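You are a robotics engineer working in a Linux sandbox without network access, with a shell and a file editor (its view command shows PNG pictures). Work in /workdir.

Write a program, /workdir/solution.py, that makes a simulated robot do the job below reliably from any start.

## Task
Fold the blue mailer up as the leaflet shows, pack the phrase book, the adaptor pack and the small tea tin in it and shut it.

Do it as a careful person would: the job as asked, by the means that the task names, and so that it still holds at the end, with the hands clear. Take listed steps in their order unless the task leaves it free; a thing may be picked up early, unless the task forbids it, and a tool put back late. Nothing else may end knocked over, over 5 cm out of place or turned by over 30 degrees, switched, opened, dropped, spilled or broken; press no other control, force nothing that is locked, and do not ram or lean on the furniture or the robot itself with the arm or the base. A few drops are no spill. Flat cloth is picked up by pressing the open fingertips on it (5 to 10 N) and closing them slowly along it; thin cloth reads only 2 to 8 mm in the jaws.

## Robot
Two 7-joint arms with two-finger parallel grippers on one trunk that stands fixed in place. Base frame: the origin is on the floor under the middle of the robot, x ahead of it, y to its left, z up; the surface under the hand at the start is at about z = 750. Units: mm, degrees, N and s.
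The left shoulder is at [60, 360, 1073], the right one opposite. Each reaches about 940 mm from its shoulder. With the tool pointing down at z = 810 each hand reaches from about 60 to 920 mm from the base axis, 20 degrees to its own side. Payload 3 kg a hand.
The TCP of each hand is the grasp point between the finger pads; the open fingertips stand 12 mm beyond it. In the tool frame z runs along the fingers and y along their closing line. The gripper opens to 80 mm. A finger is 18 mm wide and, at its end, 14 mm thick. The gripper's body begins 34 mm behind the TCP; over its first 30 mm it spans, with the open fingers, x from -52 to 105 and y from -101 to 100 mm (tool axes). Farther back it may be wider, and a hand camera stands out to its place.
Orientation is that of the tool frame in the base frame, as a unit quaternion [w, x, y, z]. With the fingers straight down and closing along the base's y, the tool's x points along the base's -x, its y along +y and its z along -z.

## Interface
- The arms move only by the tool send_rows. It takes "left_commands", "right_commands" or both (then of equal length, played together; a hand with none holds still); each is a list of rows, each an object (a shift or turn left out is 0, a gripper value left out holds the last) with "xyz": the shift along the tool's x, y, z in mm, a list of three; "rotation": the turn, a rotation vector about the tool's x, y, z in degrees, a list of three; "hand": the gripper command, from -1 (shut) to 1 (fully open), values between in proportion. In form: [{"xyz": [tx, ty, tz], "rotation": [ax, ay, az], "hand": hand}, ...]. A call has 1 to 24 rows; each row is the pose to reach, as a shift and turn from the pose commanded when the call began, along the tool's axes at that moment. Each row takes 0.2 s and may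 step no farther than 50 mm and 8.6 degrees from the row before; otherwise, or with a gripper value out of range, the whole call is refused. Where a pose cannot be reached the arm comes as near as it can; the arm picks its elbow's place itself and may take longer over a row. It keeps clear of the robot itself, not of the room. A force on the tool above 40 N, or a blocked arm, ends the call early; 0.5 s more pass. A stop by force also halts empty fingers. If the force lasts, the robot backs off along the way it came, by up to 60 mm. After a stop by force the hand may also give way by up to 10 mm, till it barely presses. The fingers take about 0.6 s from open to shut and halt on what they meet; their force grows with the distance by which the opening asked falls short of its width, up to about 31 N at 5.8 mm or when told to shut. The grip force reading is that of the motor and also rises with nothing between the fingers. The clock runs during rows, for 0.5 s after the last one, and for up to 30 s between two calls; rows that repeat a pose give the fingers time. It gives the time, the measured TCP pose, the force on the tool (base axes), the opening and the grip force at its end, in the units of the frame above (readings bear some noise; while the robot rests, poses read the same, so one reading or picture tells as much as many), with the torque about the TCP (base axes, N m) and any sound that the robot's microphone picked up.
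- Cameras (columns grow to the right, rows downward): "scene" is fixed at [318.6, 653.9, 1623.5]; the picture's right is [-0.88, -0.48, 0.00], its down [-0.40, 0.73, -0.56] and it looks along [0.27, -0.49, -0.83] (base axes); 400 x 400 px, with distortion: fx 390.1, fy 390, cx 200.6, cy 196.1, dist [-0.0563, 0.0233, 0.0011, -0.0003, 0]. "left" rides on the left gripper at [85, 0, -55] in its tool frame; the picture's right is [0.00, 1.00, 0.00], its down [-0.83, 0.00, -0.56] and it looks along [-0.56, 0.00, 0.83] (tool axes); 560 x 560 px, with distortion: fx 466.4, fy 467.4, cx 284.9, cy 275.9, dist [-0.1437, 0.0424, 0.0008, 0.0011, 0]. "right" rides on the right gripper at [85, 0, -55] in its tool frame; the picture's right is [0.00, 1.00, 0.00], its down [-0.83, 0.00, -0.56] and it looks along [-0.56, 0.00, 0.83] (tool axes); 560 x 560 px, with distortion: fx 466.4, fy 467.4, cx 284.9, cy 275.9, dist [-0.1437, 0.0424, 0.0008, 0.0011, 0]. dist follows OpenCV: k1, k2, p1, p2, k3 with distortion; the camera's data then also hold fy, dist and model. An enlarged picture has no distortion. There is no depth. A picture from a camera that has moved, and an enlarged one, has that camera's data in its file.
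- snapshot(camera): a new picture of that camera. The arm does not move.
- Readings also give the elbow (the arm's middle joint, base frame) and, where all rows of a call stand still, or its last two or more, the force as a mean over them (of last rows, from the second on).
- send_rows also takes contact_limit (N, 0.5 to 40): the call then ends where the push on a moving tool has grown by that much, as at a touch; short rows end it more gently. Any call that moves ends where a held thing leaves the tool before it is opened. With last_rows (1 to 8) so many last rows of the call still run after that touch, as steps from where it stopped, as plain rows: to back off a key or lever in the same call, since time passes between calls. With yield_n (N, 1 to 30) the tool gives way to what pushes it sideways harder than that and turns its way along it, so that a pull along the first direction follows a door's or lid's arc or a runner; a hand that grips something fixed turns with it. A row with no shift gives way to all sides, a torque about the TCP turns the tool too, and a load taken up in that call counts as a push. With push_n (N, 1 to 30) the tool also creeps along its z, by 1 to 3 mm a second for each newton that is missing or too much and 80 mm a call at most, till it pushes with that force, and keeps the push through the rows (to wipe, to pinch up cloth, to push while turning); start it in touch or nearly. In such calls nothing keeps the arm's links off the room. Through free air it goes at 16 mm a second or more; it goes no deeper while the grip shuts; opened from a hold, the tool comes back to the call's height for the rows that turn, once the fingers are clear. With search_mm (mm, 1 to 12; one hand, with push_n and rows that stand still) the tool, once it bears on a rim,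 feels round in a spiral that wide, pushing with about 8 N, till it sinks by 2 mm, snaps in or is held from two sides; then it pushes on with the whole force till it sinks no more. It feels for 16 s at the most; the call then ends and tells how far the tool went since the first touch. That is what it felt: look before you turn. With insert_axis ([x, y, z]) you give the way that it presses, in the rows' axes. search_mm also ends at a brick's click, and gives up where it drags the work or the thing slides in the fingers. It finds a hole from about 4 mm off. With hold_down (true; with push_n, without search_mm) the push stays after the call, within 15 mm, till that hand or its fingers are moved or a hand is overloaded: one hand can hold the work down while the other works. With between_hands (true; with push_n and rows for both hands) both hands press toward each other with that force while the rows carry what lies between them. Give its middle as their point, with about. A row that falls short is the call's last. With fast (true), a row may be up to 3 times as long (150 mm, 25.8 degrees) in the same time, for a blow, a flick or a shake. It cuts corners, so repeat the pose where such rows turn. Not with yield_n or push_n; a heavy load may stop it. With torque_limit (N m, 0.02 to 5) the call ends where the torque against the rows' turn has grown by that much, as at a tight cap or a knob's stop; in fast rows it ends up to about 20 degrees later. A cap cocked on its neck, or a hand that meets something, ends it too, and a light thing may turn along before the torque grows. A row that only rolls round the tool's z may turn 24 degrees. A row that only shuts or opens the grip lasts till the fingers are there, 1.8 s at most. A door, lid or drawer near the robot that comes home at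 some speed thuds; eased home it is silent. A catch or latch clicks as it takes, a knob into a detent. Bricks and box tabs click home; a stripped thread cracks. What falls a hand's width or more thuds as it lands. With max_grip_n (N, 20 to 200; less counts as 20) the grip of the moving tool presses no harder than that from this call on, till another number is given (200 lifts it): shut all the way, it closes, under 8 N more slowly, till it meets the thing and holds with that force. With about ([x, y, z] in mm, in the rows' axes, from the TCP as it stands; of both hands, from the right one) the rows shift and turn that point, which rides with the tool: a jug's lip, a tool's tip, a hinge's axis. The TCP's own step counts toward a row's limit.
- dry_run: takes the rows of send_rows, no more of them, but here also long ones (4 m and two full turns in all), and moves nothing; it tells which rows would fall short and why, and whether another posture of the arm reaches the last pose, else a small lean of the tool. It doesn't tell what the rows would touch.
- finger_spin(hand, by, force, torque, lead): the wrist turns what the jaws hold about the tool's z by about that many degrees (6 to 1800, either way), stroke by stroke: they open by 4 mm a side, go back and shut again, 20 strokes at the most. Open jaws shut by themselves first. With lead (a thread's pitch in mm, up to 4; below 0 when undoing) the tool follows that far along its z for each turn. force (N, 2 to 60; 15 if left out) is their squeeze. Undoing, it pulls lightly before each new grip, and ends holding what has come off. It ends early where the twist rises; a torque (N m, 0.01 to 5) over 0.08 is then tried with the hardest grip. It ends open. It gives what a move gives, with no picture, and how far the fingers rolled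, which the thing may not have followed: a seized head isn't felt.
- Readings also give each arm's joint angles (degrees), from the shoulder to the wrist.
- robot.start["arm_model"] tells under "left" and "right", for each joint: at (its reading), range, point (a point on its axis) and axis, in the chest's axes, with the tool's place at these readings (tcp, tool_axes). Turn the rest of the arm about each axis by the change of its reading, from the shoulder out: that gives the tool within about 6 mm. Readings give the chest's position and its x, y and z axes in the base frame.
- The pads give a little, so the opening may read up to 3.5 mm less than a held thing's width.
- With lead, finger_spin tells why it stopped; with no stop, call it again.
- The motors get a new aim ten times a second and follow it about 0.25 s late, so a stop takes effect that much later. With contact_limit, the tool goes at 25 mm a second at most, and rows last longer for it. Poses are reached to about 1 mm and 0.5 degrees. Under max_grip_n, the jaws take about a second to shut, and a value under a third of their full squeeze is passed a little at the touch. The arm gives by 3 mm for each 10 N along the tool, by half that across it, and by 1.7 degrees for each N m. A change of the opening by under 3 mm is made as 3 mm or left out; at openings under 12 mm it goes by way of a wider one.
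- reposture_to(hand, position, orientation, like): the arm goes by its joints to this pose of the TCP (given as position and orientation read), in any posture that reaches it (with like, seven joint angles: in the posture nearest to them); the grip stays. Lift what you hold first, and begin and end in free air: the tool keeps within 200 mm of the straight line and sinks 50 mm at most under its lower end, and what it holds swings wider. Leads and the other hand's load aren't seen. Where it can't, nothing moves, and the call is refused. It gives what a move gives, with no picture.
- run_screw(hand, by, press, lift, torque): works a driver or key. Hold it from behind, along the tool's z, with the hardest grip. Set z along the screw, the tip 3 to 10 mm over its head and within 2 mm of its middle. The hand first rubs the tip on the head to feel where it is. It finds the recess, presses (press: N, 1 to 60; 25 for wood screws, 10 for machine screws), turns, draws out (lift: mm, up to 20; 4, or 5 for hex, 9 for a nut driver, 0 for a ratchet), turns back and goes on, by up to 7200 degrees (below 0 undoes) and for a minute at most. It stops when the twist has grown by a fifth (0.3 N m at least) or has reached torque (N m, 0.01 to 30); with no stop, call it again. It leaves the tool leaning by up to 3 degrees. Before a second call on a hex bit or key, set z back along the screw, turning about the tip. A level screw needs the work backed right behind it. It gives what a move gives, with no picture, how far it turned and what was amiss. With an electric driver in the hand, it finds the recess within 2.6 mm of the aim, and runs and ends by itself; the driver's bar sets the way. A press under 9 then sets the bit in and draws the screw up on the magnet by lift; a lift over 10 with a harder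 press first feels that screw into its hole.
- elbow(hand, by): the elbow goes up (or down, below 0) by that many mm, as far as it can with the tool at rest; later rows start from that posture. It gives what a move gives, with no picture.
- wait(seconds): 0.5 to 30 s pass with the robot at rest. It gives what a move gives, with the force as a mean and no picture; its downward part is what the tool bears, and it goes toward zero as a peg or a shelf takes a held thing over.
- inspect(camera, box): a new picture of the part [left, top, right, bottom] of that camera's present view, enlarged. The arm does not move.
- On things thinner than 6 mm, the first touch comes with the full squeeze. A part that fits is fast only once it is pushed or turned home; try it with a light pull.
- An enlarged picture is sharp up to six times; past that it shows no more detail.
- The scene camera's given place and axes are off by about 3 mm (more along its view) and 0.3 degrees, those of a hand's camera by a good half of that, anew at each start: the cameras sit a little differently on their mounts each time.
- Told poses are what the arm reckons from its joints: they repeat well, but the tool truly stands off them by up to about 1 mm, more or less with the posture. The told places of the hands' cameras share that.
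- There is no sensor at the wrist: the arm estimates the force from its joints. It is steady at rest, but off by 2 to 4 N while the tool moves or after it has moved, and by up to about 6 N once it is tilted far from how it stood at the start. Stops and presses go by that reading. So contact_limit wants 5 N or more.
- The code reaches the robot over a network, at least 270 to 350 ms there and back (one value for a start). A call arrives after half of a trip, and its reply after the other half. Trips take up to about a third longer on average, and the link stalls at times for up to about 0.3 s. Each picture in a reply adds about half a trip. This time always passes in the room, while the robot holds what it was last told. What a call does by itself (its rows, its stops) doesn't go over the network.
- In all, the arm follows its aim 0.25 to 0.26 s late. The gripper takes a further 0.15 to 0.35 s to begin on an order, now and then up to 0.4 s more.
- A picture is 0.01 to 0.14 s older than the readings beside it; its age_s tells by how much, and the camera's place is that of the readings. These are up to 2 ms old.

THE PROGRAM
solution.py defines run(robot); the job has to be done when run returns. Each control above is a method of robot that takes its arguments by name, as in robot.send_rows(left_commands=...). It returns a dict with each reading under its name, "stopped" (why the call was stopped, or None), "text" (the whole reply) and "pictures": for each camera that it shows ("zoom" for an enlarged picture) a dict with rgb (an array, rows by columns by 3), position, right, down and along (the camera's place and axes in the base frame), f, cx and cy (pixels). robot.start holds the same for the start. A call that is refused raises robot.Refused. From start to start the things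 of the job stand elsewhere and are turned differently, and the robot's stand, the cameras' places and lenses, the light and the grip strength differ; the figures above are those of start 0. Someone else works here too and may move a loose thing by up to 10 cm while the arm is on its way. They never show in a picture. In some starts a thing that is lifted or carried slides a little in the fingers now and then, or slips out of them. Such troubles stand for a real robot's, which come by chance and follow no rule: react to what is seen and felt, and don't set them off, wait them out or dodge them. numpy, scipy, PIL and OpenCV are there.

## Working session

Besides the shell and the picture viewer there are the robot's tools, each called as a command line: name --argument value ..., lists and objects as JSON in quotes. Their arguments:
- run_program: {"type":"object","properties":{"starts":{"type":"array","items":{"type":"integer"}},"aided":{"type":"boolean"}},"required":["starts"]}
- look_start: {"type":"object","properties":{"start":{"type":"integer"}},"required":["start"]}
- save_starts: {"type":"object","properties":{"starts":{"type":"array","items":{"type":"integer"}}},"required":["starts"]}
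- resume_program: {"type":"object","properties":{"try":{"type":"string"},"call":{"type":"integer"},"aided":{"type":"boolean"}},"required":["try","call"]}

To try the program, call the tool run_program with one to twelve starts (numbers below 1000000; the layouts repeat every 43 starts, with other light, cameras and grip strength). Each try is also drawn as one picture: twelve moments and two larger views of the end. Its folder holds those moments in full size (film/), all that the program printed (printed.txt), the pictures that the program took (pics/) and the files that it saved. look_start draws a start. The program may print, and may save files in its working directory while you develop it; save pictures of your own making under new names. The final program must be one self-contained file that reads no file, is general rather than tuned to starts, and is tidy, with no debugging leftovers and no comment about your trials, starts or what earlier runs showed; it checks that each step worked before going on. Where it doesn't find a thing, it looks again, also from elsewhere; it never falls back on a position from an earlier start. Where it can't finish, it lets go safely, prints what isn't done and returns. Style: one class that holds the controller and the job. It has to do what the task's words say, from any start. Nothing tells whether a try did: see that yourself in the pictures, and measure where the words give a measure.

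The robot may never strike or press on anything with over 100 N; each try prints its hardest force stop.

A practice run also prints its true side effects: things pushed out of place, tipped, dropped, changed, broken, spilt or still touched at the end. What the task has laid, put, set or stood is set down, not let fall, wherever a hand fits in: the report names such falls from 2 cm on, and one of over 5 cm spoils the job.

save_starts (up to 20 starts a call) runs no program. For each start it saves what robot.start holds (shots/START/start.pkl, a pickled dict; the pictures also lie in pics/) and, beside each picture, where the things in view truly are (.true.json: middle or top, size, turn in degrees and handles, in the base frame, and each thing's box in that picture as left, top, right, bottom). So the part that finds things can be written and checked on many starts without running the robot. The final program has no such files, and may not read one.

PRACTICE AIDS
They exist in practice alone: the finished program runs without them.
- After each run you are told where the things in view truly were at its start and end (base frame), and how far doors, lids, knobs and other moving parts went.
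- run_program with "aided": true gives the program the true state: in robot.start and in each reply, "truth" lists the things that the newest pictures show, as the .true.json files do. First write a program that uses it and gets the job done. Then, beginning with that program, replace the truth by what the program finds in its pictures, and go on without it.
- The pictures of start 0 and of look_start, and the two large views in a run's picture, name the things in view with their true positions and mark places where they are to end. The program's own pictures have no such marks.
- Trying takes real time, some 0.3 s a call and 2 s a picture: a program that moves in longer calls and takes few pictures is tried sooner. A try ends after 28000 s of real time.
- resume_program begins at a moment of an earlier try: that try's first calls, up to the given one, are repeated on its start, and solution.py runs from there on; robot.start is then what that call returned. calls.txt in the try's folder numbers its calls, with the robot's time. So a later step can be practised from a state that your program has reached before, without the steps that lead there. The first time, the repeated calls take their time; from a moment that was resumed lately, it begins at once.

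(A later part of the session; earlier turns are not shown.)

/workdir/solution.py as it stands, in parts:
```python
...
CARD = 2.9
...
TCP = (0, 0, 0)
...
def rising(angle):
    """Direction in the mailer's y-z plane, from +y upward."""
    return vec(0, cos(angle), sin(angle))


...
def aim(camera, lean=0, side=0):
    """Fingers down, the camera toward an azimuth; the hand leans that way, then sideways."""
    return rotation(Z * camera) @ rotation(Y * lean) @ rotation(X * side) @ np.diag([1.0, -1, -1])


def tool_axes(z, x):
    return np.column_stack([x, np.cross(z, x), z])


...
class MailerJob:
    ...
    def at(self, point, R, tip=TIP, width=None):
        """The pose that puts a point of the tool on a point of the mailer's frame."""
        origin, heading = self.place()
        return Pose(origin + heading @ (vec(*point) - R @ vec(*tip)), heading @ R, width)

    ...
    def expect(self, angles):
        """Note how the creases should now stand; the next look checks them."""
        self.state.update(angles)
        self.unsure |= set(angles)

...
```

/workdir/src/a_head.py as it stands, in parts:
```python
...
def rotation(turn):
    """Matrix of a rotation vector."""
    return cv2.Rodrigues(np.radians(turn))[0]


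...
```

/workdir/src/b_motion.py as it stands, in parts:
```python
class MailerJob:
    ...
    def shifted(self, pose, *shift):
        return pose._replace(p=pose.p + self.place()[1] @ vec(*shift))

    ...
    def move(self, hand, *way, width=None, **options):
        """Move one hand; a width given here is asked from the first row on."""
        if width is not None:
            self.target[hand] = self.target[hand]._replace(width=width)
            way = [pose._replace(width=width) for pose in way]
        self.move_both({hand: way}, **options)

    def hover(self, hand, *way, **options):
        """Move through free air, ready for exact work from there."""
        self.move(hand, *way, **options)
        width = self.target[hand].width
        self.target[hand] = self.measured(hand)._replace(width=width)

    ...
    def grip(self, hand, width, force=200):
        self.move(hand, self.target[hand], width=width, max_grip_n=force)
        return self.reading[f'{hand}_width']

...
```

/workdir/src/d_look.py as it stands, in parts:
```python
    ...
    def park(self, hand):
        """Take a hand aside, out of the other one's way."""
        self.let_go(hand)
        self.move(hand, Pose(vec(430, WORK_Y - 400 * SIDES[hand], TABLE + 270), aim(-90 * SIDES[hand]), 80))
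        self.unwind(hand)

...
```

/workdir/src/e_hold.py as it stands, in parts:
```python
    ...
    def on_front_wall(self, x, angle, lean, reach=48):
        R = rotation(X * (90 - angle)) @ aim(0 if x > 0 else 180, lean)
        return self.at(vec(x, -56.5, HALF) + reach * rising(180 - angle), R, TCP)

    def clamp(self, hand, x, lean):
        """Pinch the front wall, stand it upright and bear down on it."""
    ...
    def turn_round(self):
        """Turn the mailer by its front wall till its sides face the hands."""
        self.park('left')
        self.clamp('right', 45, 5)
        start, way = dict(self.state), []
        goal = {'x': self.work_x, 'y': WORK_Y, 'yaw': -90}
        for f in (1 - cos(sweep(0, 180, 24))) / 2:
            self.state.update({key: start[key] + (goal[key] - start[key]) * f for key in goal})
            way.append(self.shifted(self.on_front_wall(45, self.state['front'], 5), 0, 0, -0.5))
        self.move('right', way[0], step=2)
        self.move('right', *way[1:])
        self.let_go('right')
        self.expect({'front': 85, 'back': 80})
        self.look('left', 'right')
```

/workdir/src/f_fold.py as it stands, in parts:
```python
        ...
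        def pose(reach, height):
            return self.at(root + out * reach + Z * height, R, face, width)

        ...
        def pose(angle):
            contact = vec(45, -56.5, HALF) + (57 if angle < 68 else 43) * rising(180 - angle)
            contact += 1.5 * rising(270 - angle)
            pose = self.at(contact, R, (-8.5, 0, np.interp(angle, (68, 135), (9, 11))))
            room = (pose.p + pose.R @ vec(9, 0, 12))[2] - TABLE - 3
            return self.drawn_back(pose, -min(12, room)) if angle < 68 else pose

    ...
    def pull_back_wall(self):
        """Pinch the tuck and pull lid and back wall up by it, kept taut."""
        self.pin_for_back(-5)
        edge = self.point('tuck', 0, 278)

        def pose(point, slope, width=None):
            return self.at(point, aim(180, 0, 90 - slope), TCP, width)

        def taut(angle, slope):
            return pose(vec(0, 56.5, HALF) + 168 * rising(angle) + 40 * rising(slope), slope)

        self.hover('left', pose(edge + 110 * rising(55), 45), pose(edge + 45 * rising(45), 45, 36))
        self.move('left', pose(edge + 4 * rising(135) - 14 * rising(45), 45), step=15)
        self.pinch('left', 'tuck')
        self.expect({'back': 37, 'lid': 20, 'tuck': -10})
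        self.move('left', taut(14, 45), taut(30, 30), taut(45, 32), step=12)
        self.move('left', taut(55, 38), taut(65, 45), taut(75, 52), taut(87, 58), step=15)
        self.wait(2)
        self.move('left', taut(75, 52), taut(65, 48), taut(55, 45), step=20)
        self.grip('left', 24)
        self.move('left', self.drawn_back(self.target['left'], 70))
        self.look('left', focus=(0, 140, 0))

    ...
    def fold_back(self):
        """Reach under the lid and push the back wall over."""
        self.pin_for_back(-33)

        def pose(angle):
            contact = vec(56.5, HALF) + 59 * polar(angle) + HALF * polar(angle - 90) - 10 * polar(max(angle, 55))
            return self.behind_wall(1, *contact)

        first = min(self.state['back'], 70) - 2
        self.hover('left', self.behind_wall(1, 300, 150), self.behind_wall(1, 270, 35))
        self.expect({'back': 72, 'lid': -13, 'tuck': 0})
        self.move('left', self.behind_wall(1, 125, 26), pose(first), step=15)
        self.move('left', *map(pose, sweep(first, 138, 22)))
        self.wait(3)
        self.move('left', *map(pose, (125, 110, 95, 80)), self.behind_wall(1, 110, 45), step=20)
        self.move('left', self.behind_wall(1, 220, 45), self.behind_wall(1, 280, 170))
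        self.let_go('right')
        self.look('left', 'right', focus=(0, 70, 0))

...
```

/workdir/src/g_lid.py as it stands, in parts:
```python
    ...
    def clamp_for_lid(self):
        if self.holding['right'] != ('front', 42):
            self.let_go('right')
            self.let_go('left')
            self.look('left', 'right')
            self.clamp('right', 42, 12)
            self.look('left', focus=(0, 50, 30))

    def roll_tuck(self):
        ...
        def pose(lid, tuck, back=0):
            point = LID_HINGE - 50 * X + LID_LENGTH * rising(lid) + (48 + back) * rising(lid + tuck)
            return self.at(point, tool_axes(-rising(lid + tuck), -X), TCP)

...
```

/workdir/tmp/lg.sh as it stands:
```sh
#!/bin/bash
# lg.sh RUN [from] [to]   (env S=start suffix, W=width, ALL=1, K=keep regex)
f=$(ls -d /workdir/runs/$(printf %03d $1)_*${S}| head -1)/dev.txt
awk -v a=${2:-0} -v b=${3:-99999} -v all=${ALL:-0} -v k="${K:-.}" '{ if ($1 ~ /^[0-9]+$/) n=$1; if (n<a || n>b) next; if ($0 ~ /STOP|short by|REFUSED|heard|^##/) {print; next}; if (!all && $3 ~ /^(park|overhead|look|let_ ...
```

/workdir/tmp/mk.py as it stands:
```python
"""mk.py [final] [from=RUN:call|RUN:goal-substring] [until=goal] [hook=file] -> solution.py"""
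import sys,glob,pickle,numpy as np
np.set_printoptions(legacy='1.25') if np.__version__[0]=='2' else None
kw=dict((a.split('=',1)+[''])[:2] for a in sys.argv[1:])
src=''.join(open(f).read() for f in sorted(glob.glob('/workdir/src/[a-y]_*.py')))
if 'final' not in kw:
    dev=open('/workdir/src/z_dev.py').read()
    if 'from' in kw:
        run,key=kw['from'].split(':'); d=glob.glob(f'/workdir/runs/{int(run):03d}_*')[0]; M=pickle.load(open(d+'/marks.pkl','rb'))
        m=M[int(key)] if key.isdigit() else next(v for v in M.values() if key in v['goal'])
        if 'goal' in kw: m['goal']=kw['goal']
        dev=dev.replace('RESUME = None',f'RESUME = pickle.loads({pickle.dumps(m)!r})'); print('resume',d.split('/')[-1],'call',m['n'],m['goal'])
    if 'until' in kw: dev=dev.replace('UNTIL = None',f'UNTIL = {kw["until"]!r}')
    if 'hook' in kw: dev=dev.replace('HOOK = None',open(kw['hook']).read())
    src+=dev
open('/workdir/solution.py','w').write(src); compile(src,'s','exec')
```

resume_program --try "078_start27" --call 149 --aided true

```text
start 27: the program ran to its end; ended at 337 s after 9 calls; force stops 0; side effects: none; picture: runs/080_start27/film.png
truly, at the start (base frame, mm): blue mailer middle [538.0, -7.0, 751.0], turned -91.0 degrees; phrase book middle [520.0, -345.0, 762.0], turned 121.0 degrees; blue mailer inside top [542.0, -7.0, 753.0], turned -91.0 degrees; adaptor pack middle [604.0, -299.0, 763.0], turned 114.0 degrees; small tea tin middle [676.0, -260.0, 762.0], turned 118.0 degrees; gift tray middle [589.0, -308.0, 754.0], turned 118.0 degrees; blue mailer right inner wall middle [533.0, -194.0, 751.0], turned to 0.0 degrees (shut 90.0, open 0.0); blue mailer left outer wall middle [541.0, 115.0, 751.0], turned to -0.0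 degrees (shut 90.0, open 0.0); blue mailer right wall top middle [534.0, -162.0, 751.0], turned to 0.0 degrees (shut 90.0, open 0.0); blue mailer left back ear middle [625.0, 105.0, 751.0], turned to 0.0 degrees (shut 90.0, open 0.0); blue mailer left wall top middle [541.0, 147.0, 751.0], turned to 0.0 degrees (shut 90.0, open 0.0); blue mailer left inner wall middle [542.0, 179.0, 751.0], turned to 0.0 degrees (shut 90.0, open 0.0); blue mailer right front ear middle [451.0, -120.0, 751.0], turned to -0.0 degrees (shut 90.0, open 0.0); blue mailer left front ear middle [456.0, 110.0, 751.0], turned to -0.0 degrees (shut 90.0, open 0.0); blue mailer right outer wall middle [535.0, -130.0, 751.0], turned to -0.0 degrees (shut 90.0, open 0.0); blue mailer back wall middle [623.0, -10.0, 751.0], turned to -0.0 degrees (shut 90.0, open 0.0)
truly, at the end (base frame, mm): blue mailer middle [469.0, 243.0, 752.0], turned 0.0 degrees; phrase book middle [520.0, -345.0, 762.0], turned 121.0 degrees; blue mailer inside top [469.0, 247.0, 753.0], turned 0.0 degrees; adaptor pack middle [604.0, -299.0, 763.0], turned 114.0 degrees; small tea tin middle [676.0, -260.0, 762.0], turned 118.0 degrees; blue mailer front wall middle [469.0, 184.0, 780.0], turned to 85.2 degrees (shut 90.0, open 0.0); blue mailer right front ear middle [583.0, 183.0, 779.0], turned to -1.1 degrees (shut 90.0, open 0.0); blue mailer right outer wall middle [591.0, 242.0, 752.0], turned to 0.7 degrees (shut 90.0, open 0.0); blue mailer right wall top middle [624.0, 242.0, 752.0], turned to 0.7 degrees (shut 90.0, open 0.0); blue mailer back wall middle [469.0, 307.0, 780.0], turned to 75.2 degrees (shut 90.0, open 0.0); blue mailer left front ear middle [354.0, 184.0, 779.0], turned to -0.8 degrees (shut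 90.0, open 0.0); blue mailer right back ear middle [584.0, 309.0, 777.0], turned to -7.1 degrees (shut 90.0, open 0.0); blue mailer right inner wall middle [655.0, 242.0, 753.0], turned to 0.2 degrees (shut 90.0, open 0.0); blue mailer left outer wall middle [346.0, 243.0, 751.0], turned to -0.5 degrees (shut 90.0, open 0.0); blue mailer lid middle [469.0, 341.0, 855.0], turned to -15.2 degrees (shut 90.0, open 0.0); blue mailer right lid wing middle [572.0, 342.0, 856.0], turned to 0.1 degrees (shut 90.0, open 0.0)
truly, parts that move: blue mailer right inner wall turns from 90 (shut) to 0 (open) degrees: 0 at the start, 0 to 0.2 on the way, 0.2 at the end; blue mailer left outer wall turns from 90 (shut) to 0 (open) degrees: -0 at the start, -0.5 to -0 on the way, -0.5 at the end; blue mailer right wall top turns from 90 (shut) to 0 (open) degrees: 0 at the start, 0 to 0.7 on the way, 0.7 at the end; blue mailer left back ear turns from 90 (shut) to 0 (open) degrees: 0 at the start, 0 to 0 on the way, 0 at the end; blue mailer left wall top turns from 90 (shut) to 0 (open) degrees: 0 at the start, 0 to 0 on the way, 0 at the end; blue mailer left inner wall turns from 90 (shut) to 0 (open) degrees: 0 at the start, 0 to 0 on the way, 0 at the end; blue mailer right front ear turns from 90 (shut) to 0 (open) degrees: -0 at the start, -1.1 to -0 on the way, -1.1 at the end; blue mailer left front ear turns from 90 (shut) to 0 (open) degrees: -0 at the start, -0.8 to -0 on the way, -0.8 at the end
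-3 468,243,5 t3 fw89 w59.8[-1.  0.  3.]
-6 468,243,4 t2 fw90 w60.0[-1.  1.  8.]
-9 468,243,3 t1 fw91 w60.0[-2.  1. 12.]
-12 469,243,1 t0 fw85 w60.0[ 1.  0. -1.]
-6 469,243,1 t0 fw85 w60.0[ 0.  2. -2.]
0 469,243,1 t0 fw85 w60.0[ 1.  1. -2.]
4 469,243,1 t0 fw85 w60.0[ 0. -0. -1.]
calls 133 time 336.6
```

```bash
cd /workdir; python - <<'E'
import cv2,glob,numpy as np
ims=[cv2.resize(cv2.imread(f),(450,450)) for f in sorted(glob.glob('runs/080_start27/z0?.png'))]
cv2.imwrite('tmp/o.png',np.uint8(255*(np.hstack(ims)/255)**.6))
E
```

```text
(no output)
```

View /workdir/tmp/o.png

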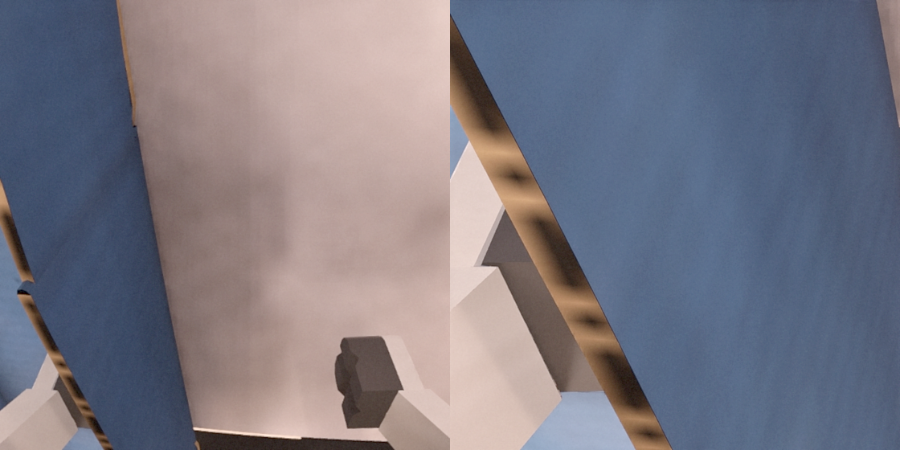

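```bash
cd /workdir; cat > tmp/h1.py <<'E'
def HOOK(j):
    j.park('left'); a = j.state['front']; T = j.robot.T
    j.move('right', j.on_front_wall(45, a, 5, 130), width=30)
    j.hover('right', j.on_front_wall(45, a, 5, 80))
    for x, lean, reach, mode in ((45, 5, 48, 'fast'), (45, 5, 42, 'fast'), (45, 5, 54, 'fast'), (45, 5, 48, 'soft'), (45, 5, 48, 'step'), (65, 5, 48, 'fast'), (45, 15, 48, 'fast')):
        out = ''
        for dy in (1.5, -1.5, 2.5, -2.5, 1, -1, 2, -2, .5, 3):
            j.state.update(x=T['x'], y=T['y'] + dy, yaw=T['yaw'], front=T['front'])
            P = j.on_front_wall(x, j.state['front'], lean, reach); j.move('right', P, step=12)
            if mode == 'step': j.move('right', *[P._replace(width=w) for w in (22, 18, 15, 12, 9, 6, 3, 0)])
            else: j.grip('right', 0, 20 if mode == 'soft' else 200)
            z = T['z']; j.grip('right', 30); out += ' %d' % z
            if T['z'] > 2:
                out += 'S'; j.move('right', j.shifted(P, 0, 0, -12), step=3)
                if T['z'] > 2: print(out, 'still'); return
        print(x, lean, reach, mode, out, 'fw', T['front'])
E
python tmp/mk.py from=74:125 hook=tmp/h1.py
```

```text
resume 074_start27 call 125 turn the mailer
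```

resume_program --try "075_start27" --call 125 --aided true

```text
start 27: the program ran to its end; ended at 366 s after 52 calls; force stops 0; side effects: gift box front is still touched; picture: runs/081_start27/film.png
truly, at the start (base frame, mm): blue mailer middle [538.0, -7.0, 751.0], turned -91.0 degrees; phrase book middle [520.0, -345.0, 762.0], turned 121.0 degrees; blue mailer inside top [542.0, -7.0, 753.0], turned -91.0 degrees; adaptor pack middle [604.0, -299.0, 763.0], turned 114.0 degrees; small tea tin middle [676.0, -260.0, 762.0], turned 118.0 degrees; gift tray middle [589.0, -308.0, 754.0], turned 118.0 degrees; blue mailer right inner wall middle [533.0, -194.0, 751.0], turned to 0.0 degrees (shut 90.0, open 0.0); blue mailer left outer wall middle [541.0, 115.0, 751.0], turned to -0.0 degrees (shut 90.0, open 0.0); blue mailer right wall top middle [534.0, -162.0, 751.0], turned to 0.0 degrees (shut 90.0, open 0.0); blue mailer left back ear middle [625.0, 105.0, 751.0], turned to 0.0 degrees (shut 90.0, open 0.0); blue mailer left wall top middle [541.0, 147.0, 751.0], turned to 0.0 degrees (shut 90.0, open 0.0); blue mailer left inner wall middle [542.0, 179.0, 751.0], turned to 0.0 degrees (shut 90.0, open 0.0); blue mailer right front ear middle [451.0, -120.0, 751.0], turned to -0.0 degrees (shut 90.0, open 0.0); blue mailer left front ear middle [456.0, 110.0, 751.0], turned to -0.0 degrees (shut 90.0, open 0.0); blue mailer right outer wall middle [535.0, -130.0, 751.0], turned to -0.0 degrees (shut 90.0, open 0.0); blue mailer back wall middle [623.0, -10.0, 751.0], turned to -0.0 degrees (shut 90.0, open 0.0)
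truly, at the end (base frame, mm): blue mailer middle [470.0, 236.0, 768.0], turned -2.0 degrees; phrase book middle [520.0, -345.0, 762.0], turned 121.0 degrees; blue mailer inside top [470.0, 239.0, 770.0], turned -2.0 degrees; adaptor pack middle [604.0, -299.0, 763.0], turned 114.0 degrees; small tea tin middle [676.0, -260.0, 762.0], turned 118.0 degrees; blue mailer front wall middle [468.0, 159.0, 778.0], turned to 52.3 degrees (shut 90.0, open 0.0); blue mailer right front ear middle [582.0, 156.0, 770.0], turned to 1.0 degrees (shut 90.0, open 0.0); blue mailer right outer wall middle [592.0, 231.0, 762.0], turned to 2.6 degrees (shut 90.0, open 0.0); blue mailer right wall top middle [624.0, 230.0, 761.0], turned to 0.7 degrees (shut 90.0, open 0.0); blue mailer back wall middle [474.0, 294.0, 806.0], turned to 75.5 degrees (shut 90.0, open 0.0); blue mailer right back ear middle [589.0, 293.0, 797.0], turned to -7.1 degrees (shut 90.0, open 0.0); blue mailer right inner wall middle [656.0, 228.0, 761.0], turned to 0.1 degrees (shut 90.0, open 0.0); blue mailer left outer wall middle [348.0, 240.0, 775.0], turned to -0.6 degrees (shut 90.0, open 0.0); blue mailer lid middle [480.0, 315.0, 886.0], turned to -15.2 degrees (shut 90.0, open 0.0); blue mailer right lid wing middle [583.0, 312.0, 881.0], turned to 0.1 degrees (shut 90.0, open 0.0); blue mailer left back ear middle [360.0, 301.0, 811.0], turned to -7.1 degrees (shut 90.0, open 0.0)
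truly, parts that move: blue mailer right inner wall turns from 90 (shut) to 0 (open) degrees: 0 at the start, 0 to 0.1 on the way, 0.1 at the end; blue mailer left outer wall turns from 90 (shut) to 0 (open) degrees: -0 at the start, -0.6 to -0 on the way, -0.6 at the end; blue mailer right wall top turns from 90 (shut) to 0 (open) degrees: 0 at the start, 0 to 0.7 on the way, 0.7 at the end; blue mailer left back ear turns from 90 (shut) to 0 (open) degrees: 0 at the start, -7.1 to 0 on the way, -7.1 at the end; blue mailer left wall top turns from 90 (shut) to 0 (open) degrees: 0 at the start, 0 to 0 on the way, 0 at the end; blue mailer left inner wall turns from 90 (shut) to 0 (open) degrees: 0 at the start, 0 to 0 on the way, 0 at the end; blue mailer right front ear turns from 90 (shut) to 0 (open) degrees: -0 at the start, -0.9 to 1 on the way, 1 at the end; blue mailer left front ear turns from 90 (shut) to 0 (open) degrees: -0 at the start, -0.8 to -0 on the way, -0.8 at the end
45 5 48 fast  1 1 1 1 1 1 1 1 1 1 fw 85.2
 1 1 3 1 1 5S still
calls 177 time 365.6
```

```bash
cd /workdir; cat > tmp/h1.py <<'E'
def HOOK(j):
    j.park('left'); a = j.state['front']; T = j.robot.T; rng = np.random.default_rng(1)
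    j.move('right', j.on_front_wall(45, a, 15, 130), width=30)
    j.hover('right', j.on_front_wall(45, a, 15, 80))
    for x, lean, reach, mode, n in ((45, 15, 48, 'fast', 30), (45, 0, 48, 'fast', 20), (45, 5, 48, 'step', 15), (45, 5, 48, 'soft', 15), (45, 5, 48, 'fast', 20)):
        out = ''
        for i in range(n):
            dy, dw, da = rng.uniform(-1, 1, 3) * (2.5, 1.5, 3)
            j.state.update(x=T['x'], y=T['y'] + dy, yaw=T['yaw'] + dw, front=T['front'] + da)
            P = j.on_front_wall(x, j.state['front'], lean, reach); j.move('right', P, step=12)
            if mode == 'step': j.move('right', *[P._replace(width=w) for w in (22, 18, 15, 12, 9, 6, 3, 0)])
            else: j.grip('right', 0, 20 if mode == 'soft' else 200)
            z = T['z']; j.grip('right', 30); out += ' %d' % z + ('(%.1f,%.1f,%.1f)' % (dy, dw, da) if z > 1 else '')
            if T['z'] > 2:
                out += 'S'; Q = j.shifted(P, 0, 0, -3)
                for name, R in (('y+', rotation(Y * 12)), ('y-', rotation(Y * -12))):
                    j.move('right', Q._replace(R=Q.R @ R), Q); out += name
                    if T['z'] <= 2: break
                if T['z'] > 2: print(out, 'still'); return
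        print(x, lean, reach, mode, out, 'fw', T['front'])
E
python tmp/mk.py from=74:125 hook=tmp/h1.py
```

```text
resume 074_start27 call 125 turn the mailer
```

resume_program --try "075_start27" --call 125 --aided true

```text
start 27: the program ran to its end; ended at 760 s after 306 calls; force stops 0; side effects: none; picture: runs/082_start27/film.png
truly, at the start (base frame, mm): blue mailer middle [538.0, -7.0, 751.0], turned -91.0 degrees; phrase book middle [520.0, -345.0, 762.0], turned 121.0 degrees; blue mailer inside top [542.0, -7.0, 753.0], turned -91.0 degrees; adaptor pack middle [604.0, -299.0, 763.0], turned 114.0 degrees; small tea tin middle [676.0, -260.0, 762.0], turned 118.0 degrees; gift tray middle [589.0, -308.0, 754.0], turned 118.0 degrees; blue mailer right inner wall middle [533.0, -194.0, 751.0], turned to 0.0 degrees (shut 90.0, open 0.0); blue mailer left outer wall middle [541.0, 115.0, 751.0], turned to -0.0 degrees (shut 90.0, open 0.0); blue mailer right wall top middle [534.0, -162.0, 751.0], turned to 0.0 degrees (shut 90.0, open 0.0); blue mailer left back ear middle [625.0, 105.0, 751.0], turned to 0.0 degrees (shut 90.0, open 0.0); blue mailer left wall top middle [541.0, 147.0, 751.0], turned to 0.0 degrees (shut 90.0, open 0.0); blue mailer left inner wall middle [542.0, 179.0, 751.0], turned to 0.0 degrees (shut 90.0, open 0.0); blue mailer right front ear middle [451.0, -120.0, 751.0], turned to -0.0 degrees (shut 90.0, open 0.0); blue mailer left front ear middle [456.0, 110.0, 751.0], turned to -0.0 degrees (shut 90.0, open 0.0); blue mailer right outer wall middle [535.0, -130.0, 751.0], turned to -0.0 degrees (shut 90.0, open 0.0); blue mailer back wall middle [623.0, -10.0, 751.0], turned to -0.0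 degrees (shut 90.0, open 0.0)
truly, at the end (base frame, mm): blue mailer middle [478.0, 251.0, 751.0], turned -3.0 degrees; phrase book middle [520.0, -345.0, 762.0], turned 121.0 degrees; blue mailer inside top [478.0, 255.0, 753.0], turned -3.0 degrees; adaptor pack middle [604.0, -299.0, 763.0], turned 114.0 degrees; small tea tin middle [676.0, -260.0, 762.0], turned 118.0 degrees; blue mailer front wall middle [475.0, 185.0, 778.0], turned to 69.5 degrees (shut 90.0, open 0.0); blue mailer right front ear middle [589.0, 179.0, 777.0], turned to -0.9 degrees (shut 90.0, open 0.0); blue mailer right outer wall middle [600.0, 245.0, 752.0], turned to 0.5 degrees (shut 90.0, open 0.0); blue mailer right wall top middle [633.0, 244.0, 752.0], turned to 0.5 degrees (shut 90.0, open 0.0); blue mailer back wall middle [481.0, 317.0, 779.0], turned to 70.7 degrees (shut 90.0, open 0.0); blue mailer right back ear middle [596.0, 314.0, 777.0], turned to -7.0 degrees (shut 90.0, open 0.0); blue mailer right inner wall middle [665.0, 242.0, 753.0], turned to 0.2 degrees (shut 90.0, open 0.0); blue mailer left outer wall middle [356.0, 258.0, 752.0], turned to 0.1 degrees (shut 90.0, open 0.0); blue mailer lid middle [484.0, 359.0, 851.0], turned to -15.9 degrees (shut 90.0, open 0.0); blue mailer right lid wing middle [587.0, 354.0, 852.0], turned to 0.1 degrees (shut 90.0, open 0.0); blue mailer left back ear middle [367.0, 326.0, 777.0], turned to -7.1 degrees (shut 90.0, open 0.0)
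truly, parts that move: blue mailer right inner wall turns from 90 (shut) to 0 (open) degrees: 0 at the start, 0 to 0.2 on the way, 0.2 at the end; blue mailer left outer wall turns from 90 (shut) to 0 (open) degrees: -0 at the start, -0.6 to 0.7 on the way, 0.1 at the end; blue mailer right wall top turns from 90 (shut) to 0 (open) degrees: 0 at the start, 0 to 0.5 on the way, 0.5 at the end; blue mailer left back ear turns from 90 (shut) to 0 (open) degrees: 0 at the start, -7.1 to 0 on the way, -7.1 at the end; blue mailer left wall top turns from 90 (shut) to 0 (open) degrees: 0 at the start, 0 to 0 on the way, 0 at the end; blue mailer left inner wall turns from 90 (shut) to 0 (open) degrees: 0 at the start, 0 to 0 on the way, 0 at the end; blue mailer right front ear turns from 90 (shut) to 0 (open) degrees: -0 at the start, -0.9 to -0 on the way, -0.9 at the end; blue mailer left front ear turns from 90 (shut) to 0 (open) degrees: -0 at the start, -0.8 to -0 on the way, -0.8 at the end
45 15 48 fast  1 1 1 1 1 1 1 1 1 1 1 1 1 1 1 1 1 1 1 1 1 1 1 1 1 1 1 1 1 1 fw 84.2
45 0 48 fast  1 1 0 1 1 1 1Sy+ 0 1 1 1 1Sy+ 1 1 1 1 1 1 1 1 fw 68.3
45 5 48 step  1 1 1 1 3(0.6,0.6,0.1) 1 0 1 2(-0.6,0.0,-2.9) 1 1 3(2.0,-1.4,-1.2)Sy+ 1 1 1 fw 72.5
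45 5 48 soft  1 0 1 1 1 0 1 0 1 1 1 1 1 1 1 fw 72.8
45 5 48 fast  1 1 1 1 1 1 1 1 1 1 1 1 1 2(-1.9,-0.1,-2.4) 1 1 1 1 1 1 fw 69.5
calls 431 time 760.1
```

```bash
cd /workdir
python - <<'E'
p='src/e_hold.py'; s=open(p).read()
s=s.replace("self.clamp('right', 45, 5)","self.clamp('right', 45, 16)").replace("self.on_front_wall(45, self.state['front'], 5)","self.on_front_wall(45, self.state['front'], 16)")
open(p,'w').write(s)
p='src/f_fold.py'; s=open(p).read()
s=s.replace("return self.at(point, aim(180, 0, 90 - slope), TCP, width)","return self.at(point, aim(180, 0, 90 - slope) @ rotation(Y * 15), TCP, width)")
s=s.replace("""pose(edge + 110 * rising(55), 45), pose(edge + 45 * rising(45), 45, 36))
        self.move('left', pose(edge + 4 * rising(135) - 14 * rising(45), 45), step=15)""","""pose(edge + 110 * rising(55), 48), pose(edge + 45 * rising(45), 48, 36))
        self.move('left', pose(edge + 4 * rising(135) - 14 * rising(45), 48), step=15)""").replace("taut(14, 45), taut(30, 30)","taut(14, 48), taut(30, 30)")
s=s.replace("self.expect({'back': 72, 'lid': -13, 'tuck': 0})","self.expect({'back': 72, 'lid': -13, 'tuck': -14})")
s=s.replace("self.expect({'back': 37, 'lid': 20, 'tuck': -10})","self.expect({'back': 37, 'lid': 19, 'tuck': -14})")
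open(p,'w').write(s)
p='src/g_lid.py'; s=open(p).read()
s=s.replace("tool_axes(-rising(lid + tuck), -X), TCP)","tool_axes(-rising(lid + tuck), -X) @ rotation(Y * -18), TCP)").replace("self.clamp('right', 42, 12)","self.clamp('right', 42, 16)")
open(p,'w').write(s)
E
python tmp/dry.py X=465 arm=25 lim=2 j=9 "only=('pull_back_wall','roll_tuck','turn_round')" 2>&1 | cut -c1-200 | grep -v "^look\|^park" | head -30;  python tmp/mk.py from=74:125 until="set the wings"
```

```text
pull_back_wall:810 q-6,27,-25,124,36,76,-61 44,52,9,95,-23,21,-20:0@0
pull_back_wall:811 l.body/table:0@3
pull_back_wall:812 l.body/table:0@0 l.tip-/tf:-7@0
pull_back_wall:814 q-7,20,-20,128,43,88,-61 44,52,9,95,-23,21,-20:0@0
pull_back_wall:815 q9,-3,-12,141,33,65,-27 44,52,9,95,-23,21,-20:0@0
clamp:673<turn_round:706 q-7,-15,-26,142,-8,52,-118 15,46,38,89,-13,60,-128:0@0
turn_round:713 q-7,-15,-26,142,-8,52,-118 66,36,-8,116,39,17,-66:0@0
roll_tuck:1021 ARM fore/blade:-12@23 lJ7:0@14 lREACH:-3@14 q93,53,-74,145,152,51,-193 55,36,3,117,23,14,-55:0@0
roll_tuck:1023 ARM fore/blade:-14@1 q118,61,-90,161,149,53,-180 55,36,3,117,23,14,-55:0@0
roll_tuck:1025 ARM fore/blade:13@0
roll_tuck:1026 lJ4:3@3
The mailer is folded, packed and shut.
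time 672 calls 258
resume 074_start27 call 125 turn the mailer
```

```bash
cd /workdir; ls src; wc -l src/*; ls runs | tail -20
```

```text
a_head.py
b_motion.py
c_vision.py
d_look.py
e_hold.py
f_fold.py
g_lid.py
h_pack.py
y_run.py
z_dev.py
  136 src/a_head.py
  147 src/b_motion.py
  208 src/c_vision.py
  100 src/d_look.py
  126 src/e_hold.py
  254 src/f_fold.py
  137 src/g_lid.py
    0 src/h_pack.py
   87 src/y_run.py
  113 src/z_dev.py
 1308 total
066_start18
067_start18
068_start18
069_start18
070_start18
071_start18
072_start0
072_start18
072_start27
072_start3
073_start27
074_start27
075_start27
076_start27
077_start27
078_start27
079_start27
080_start27
081_start27
082_start27
```

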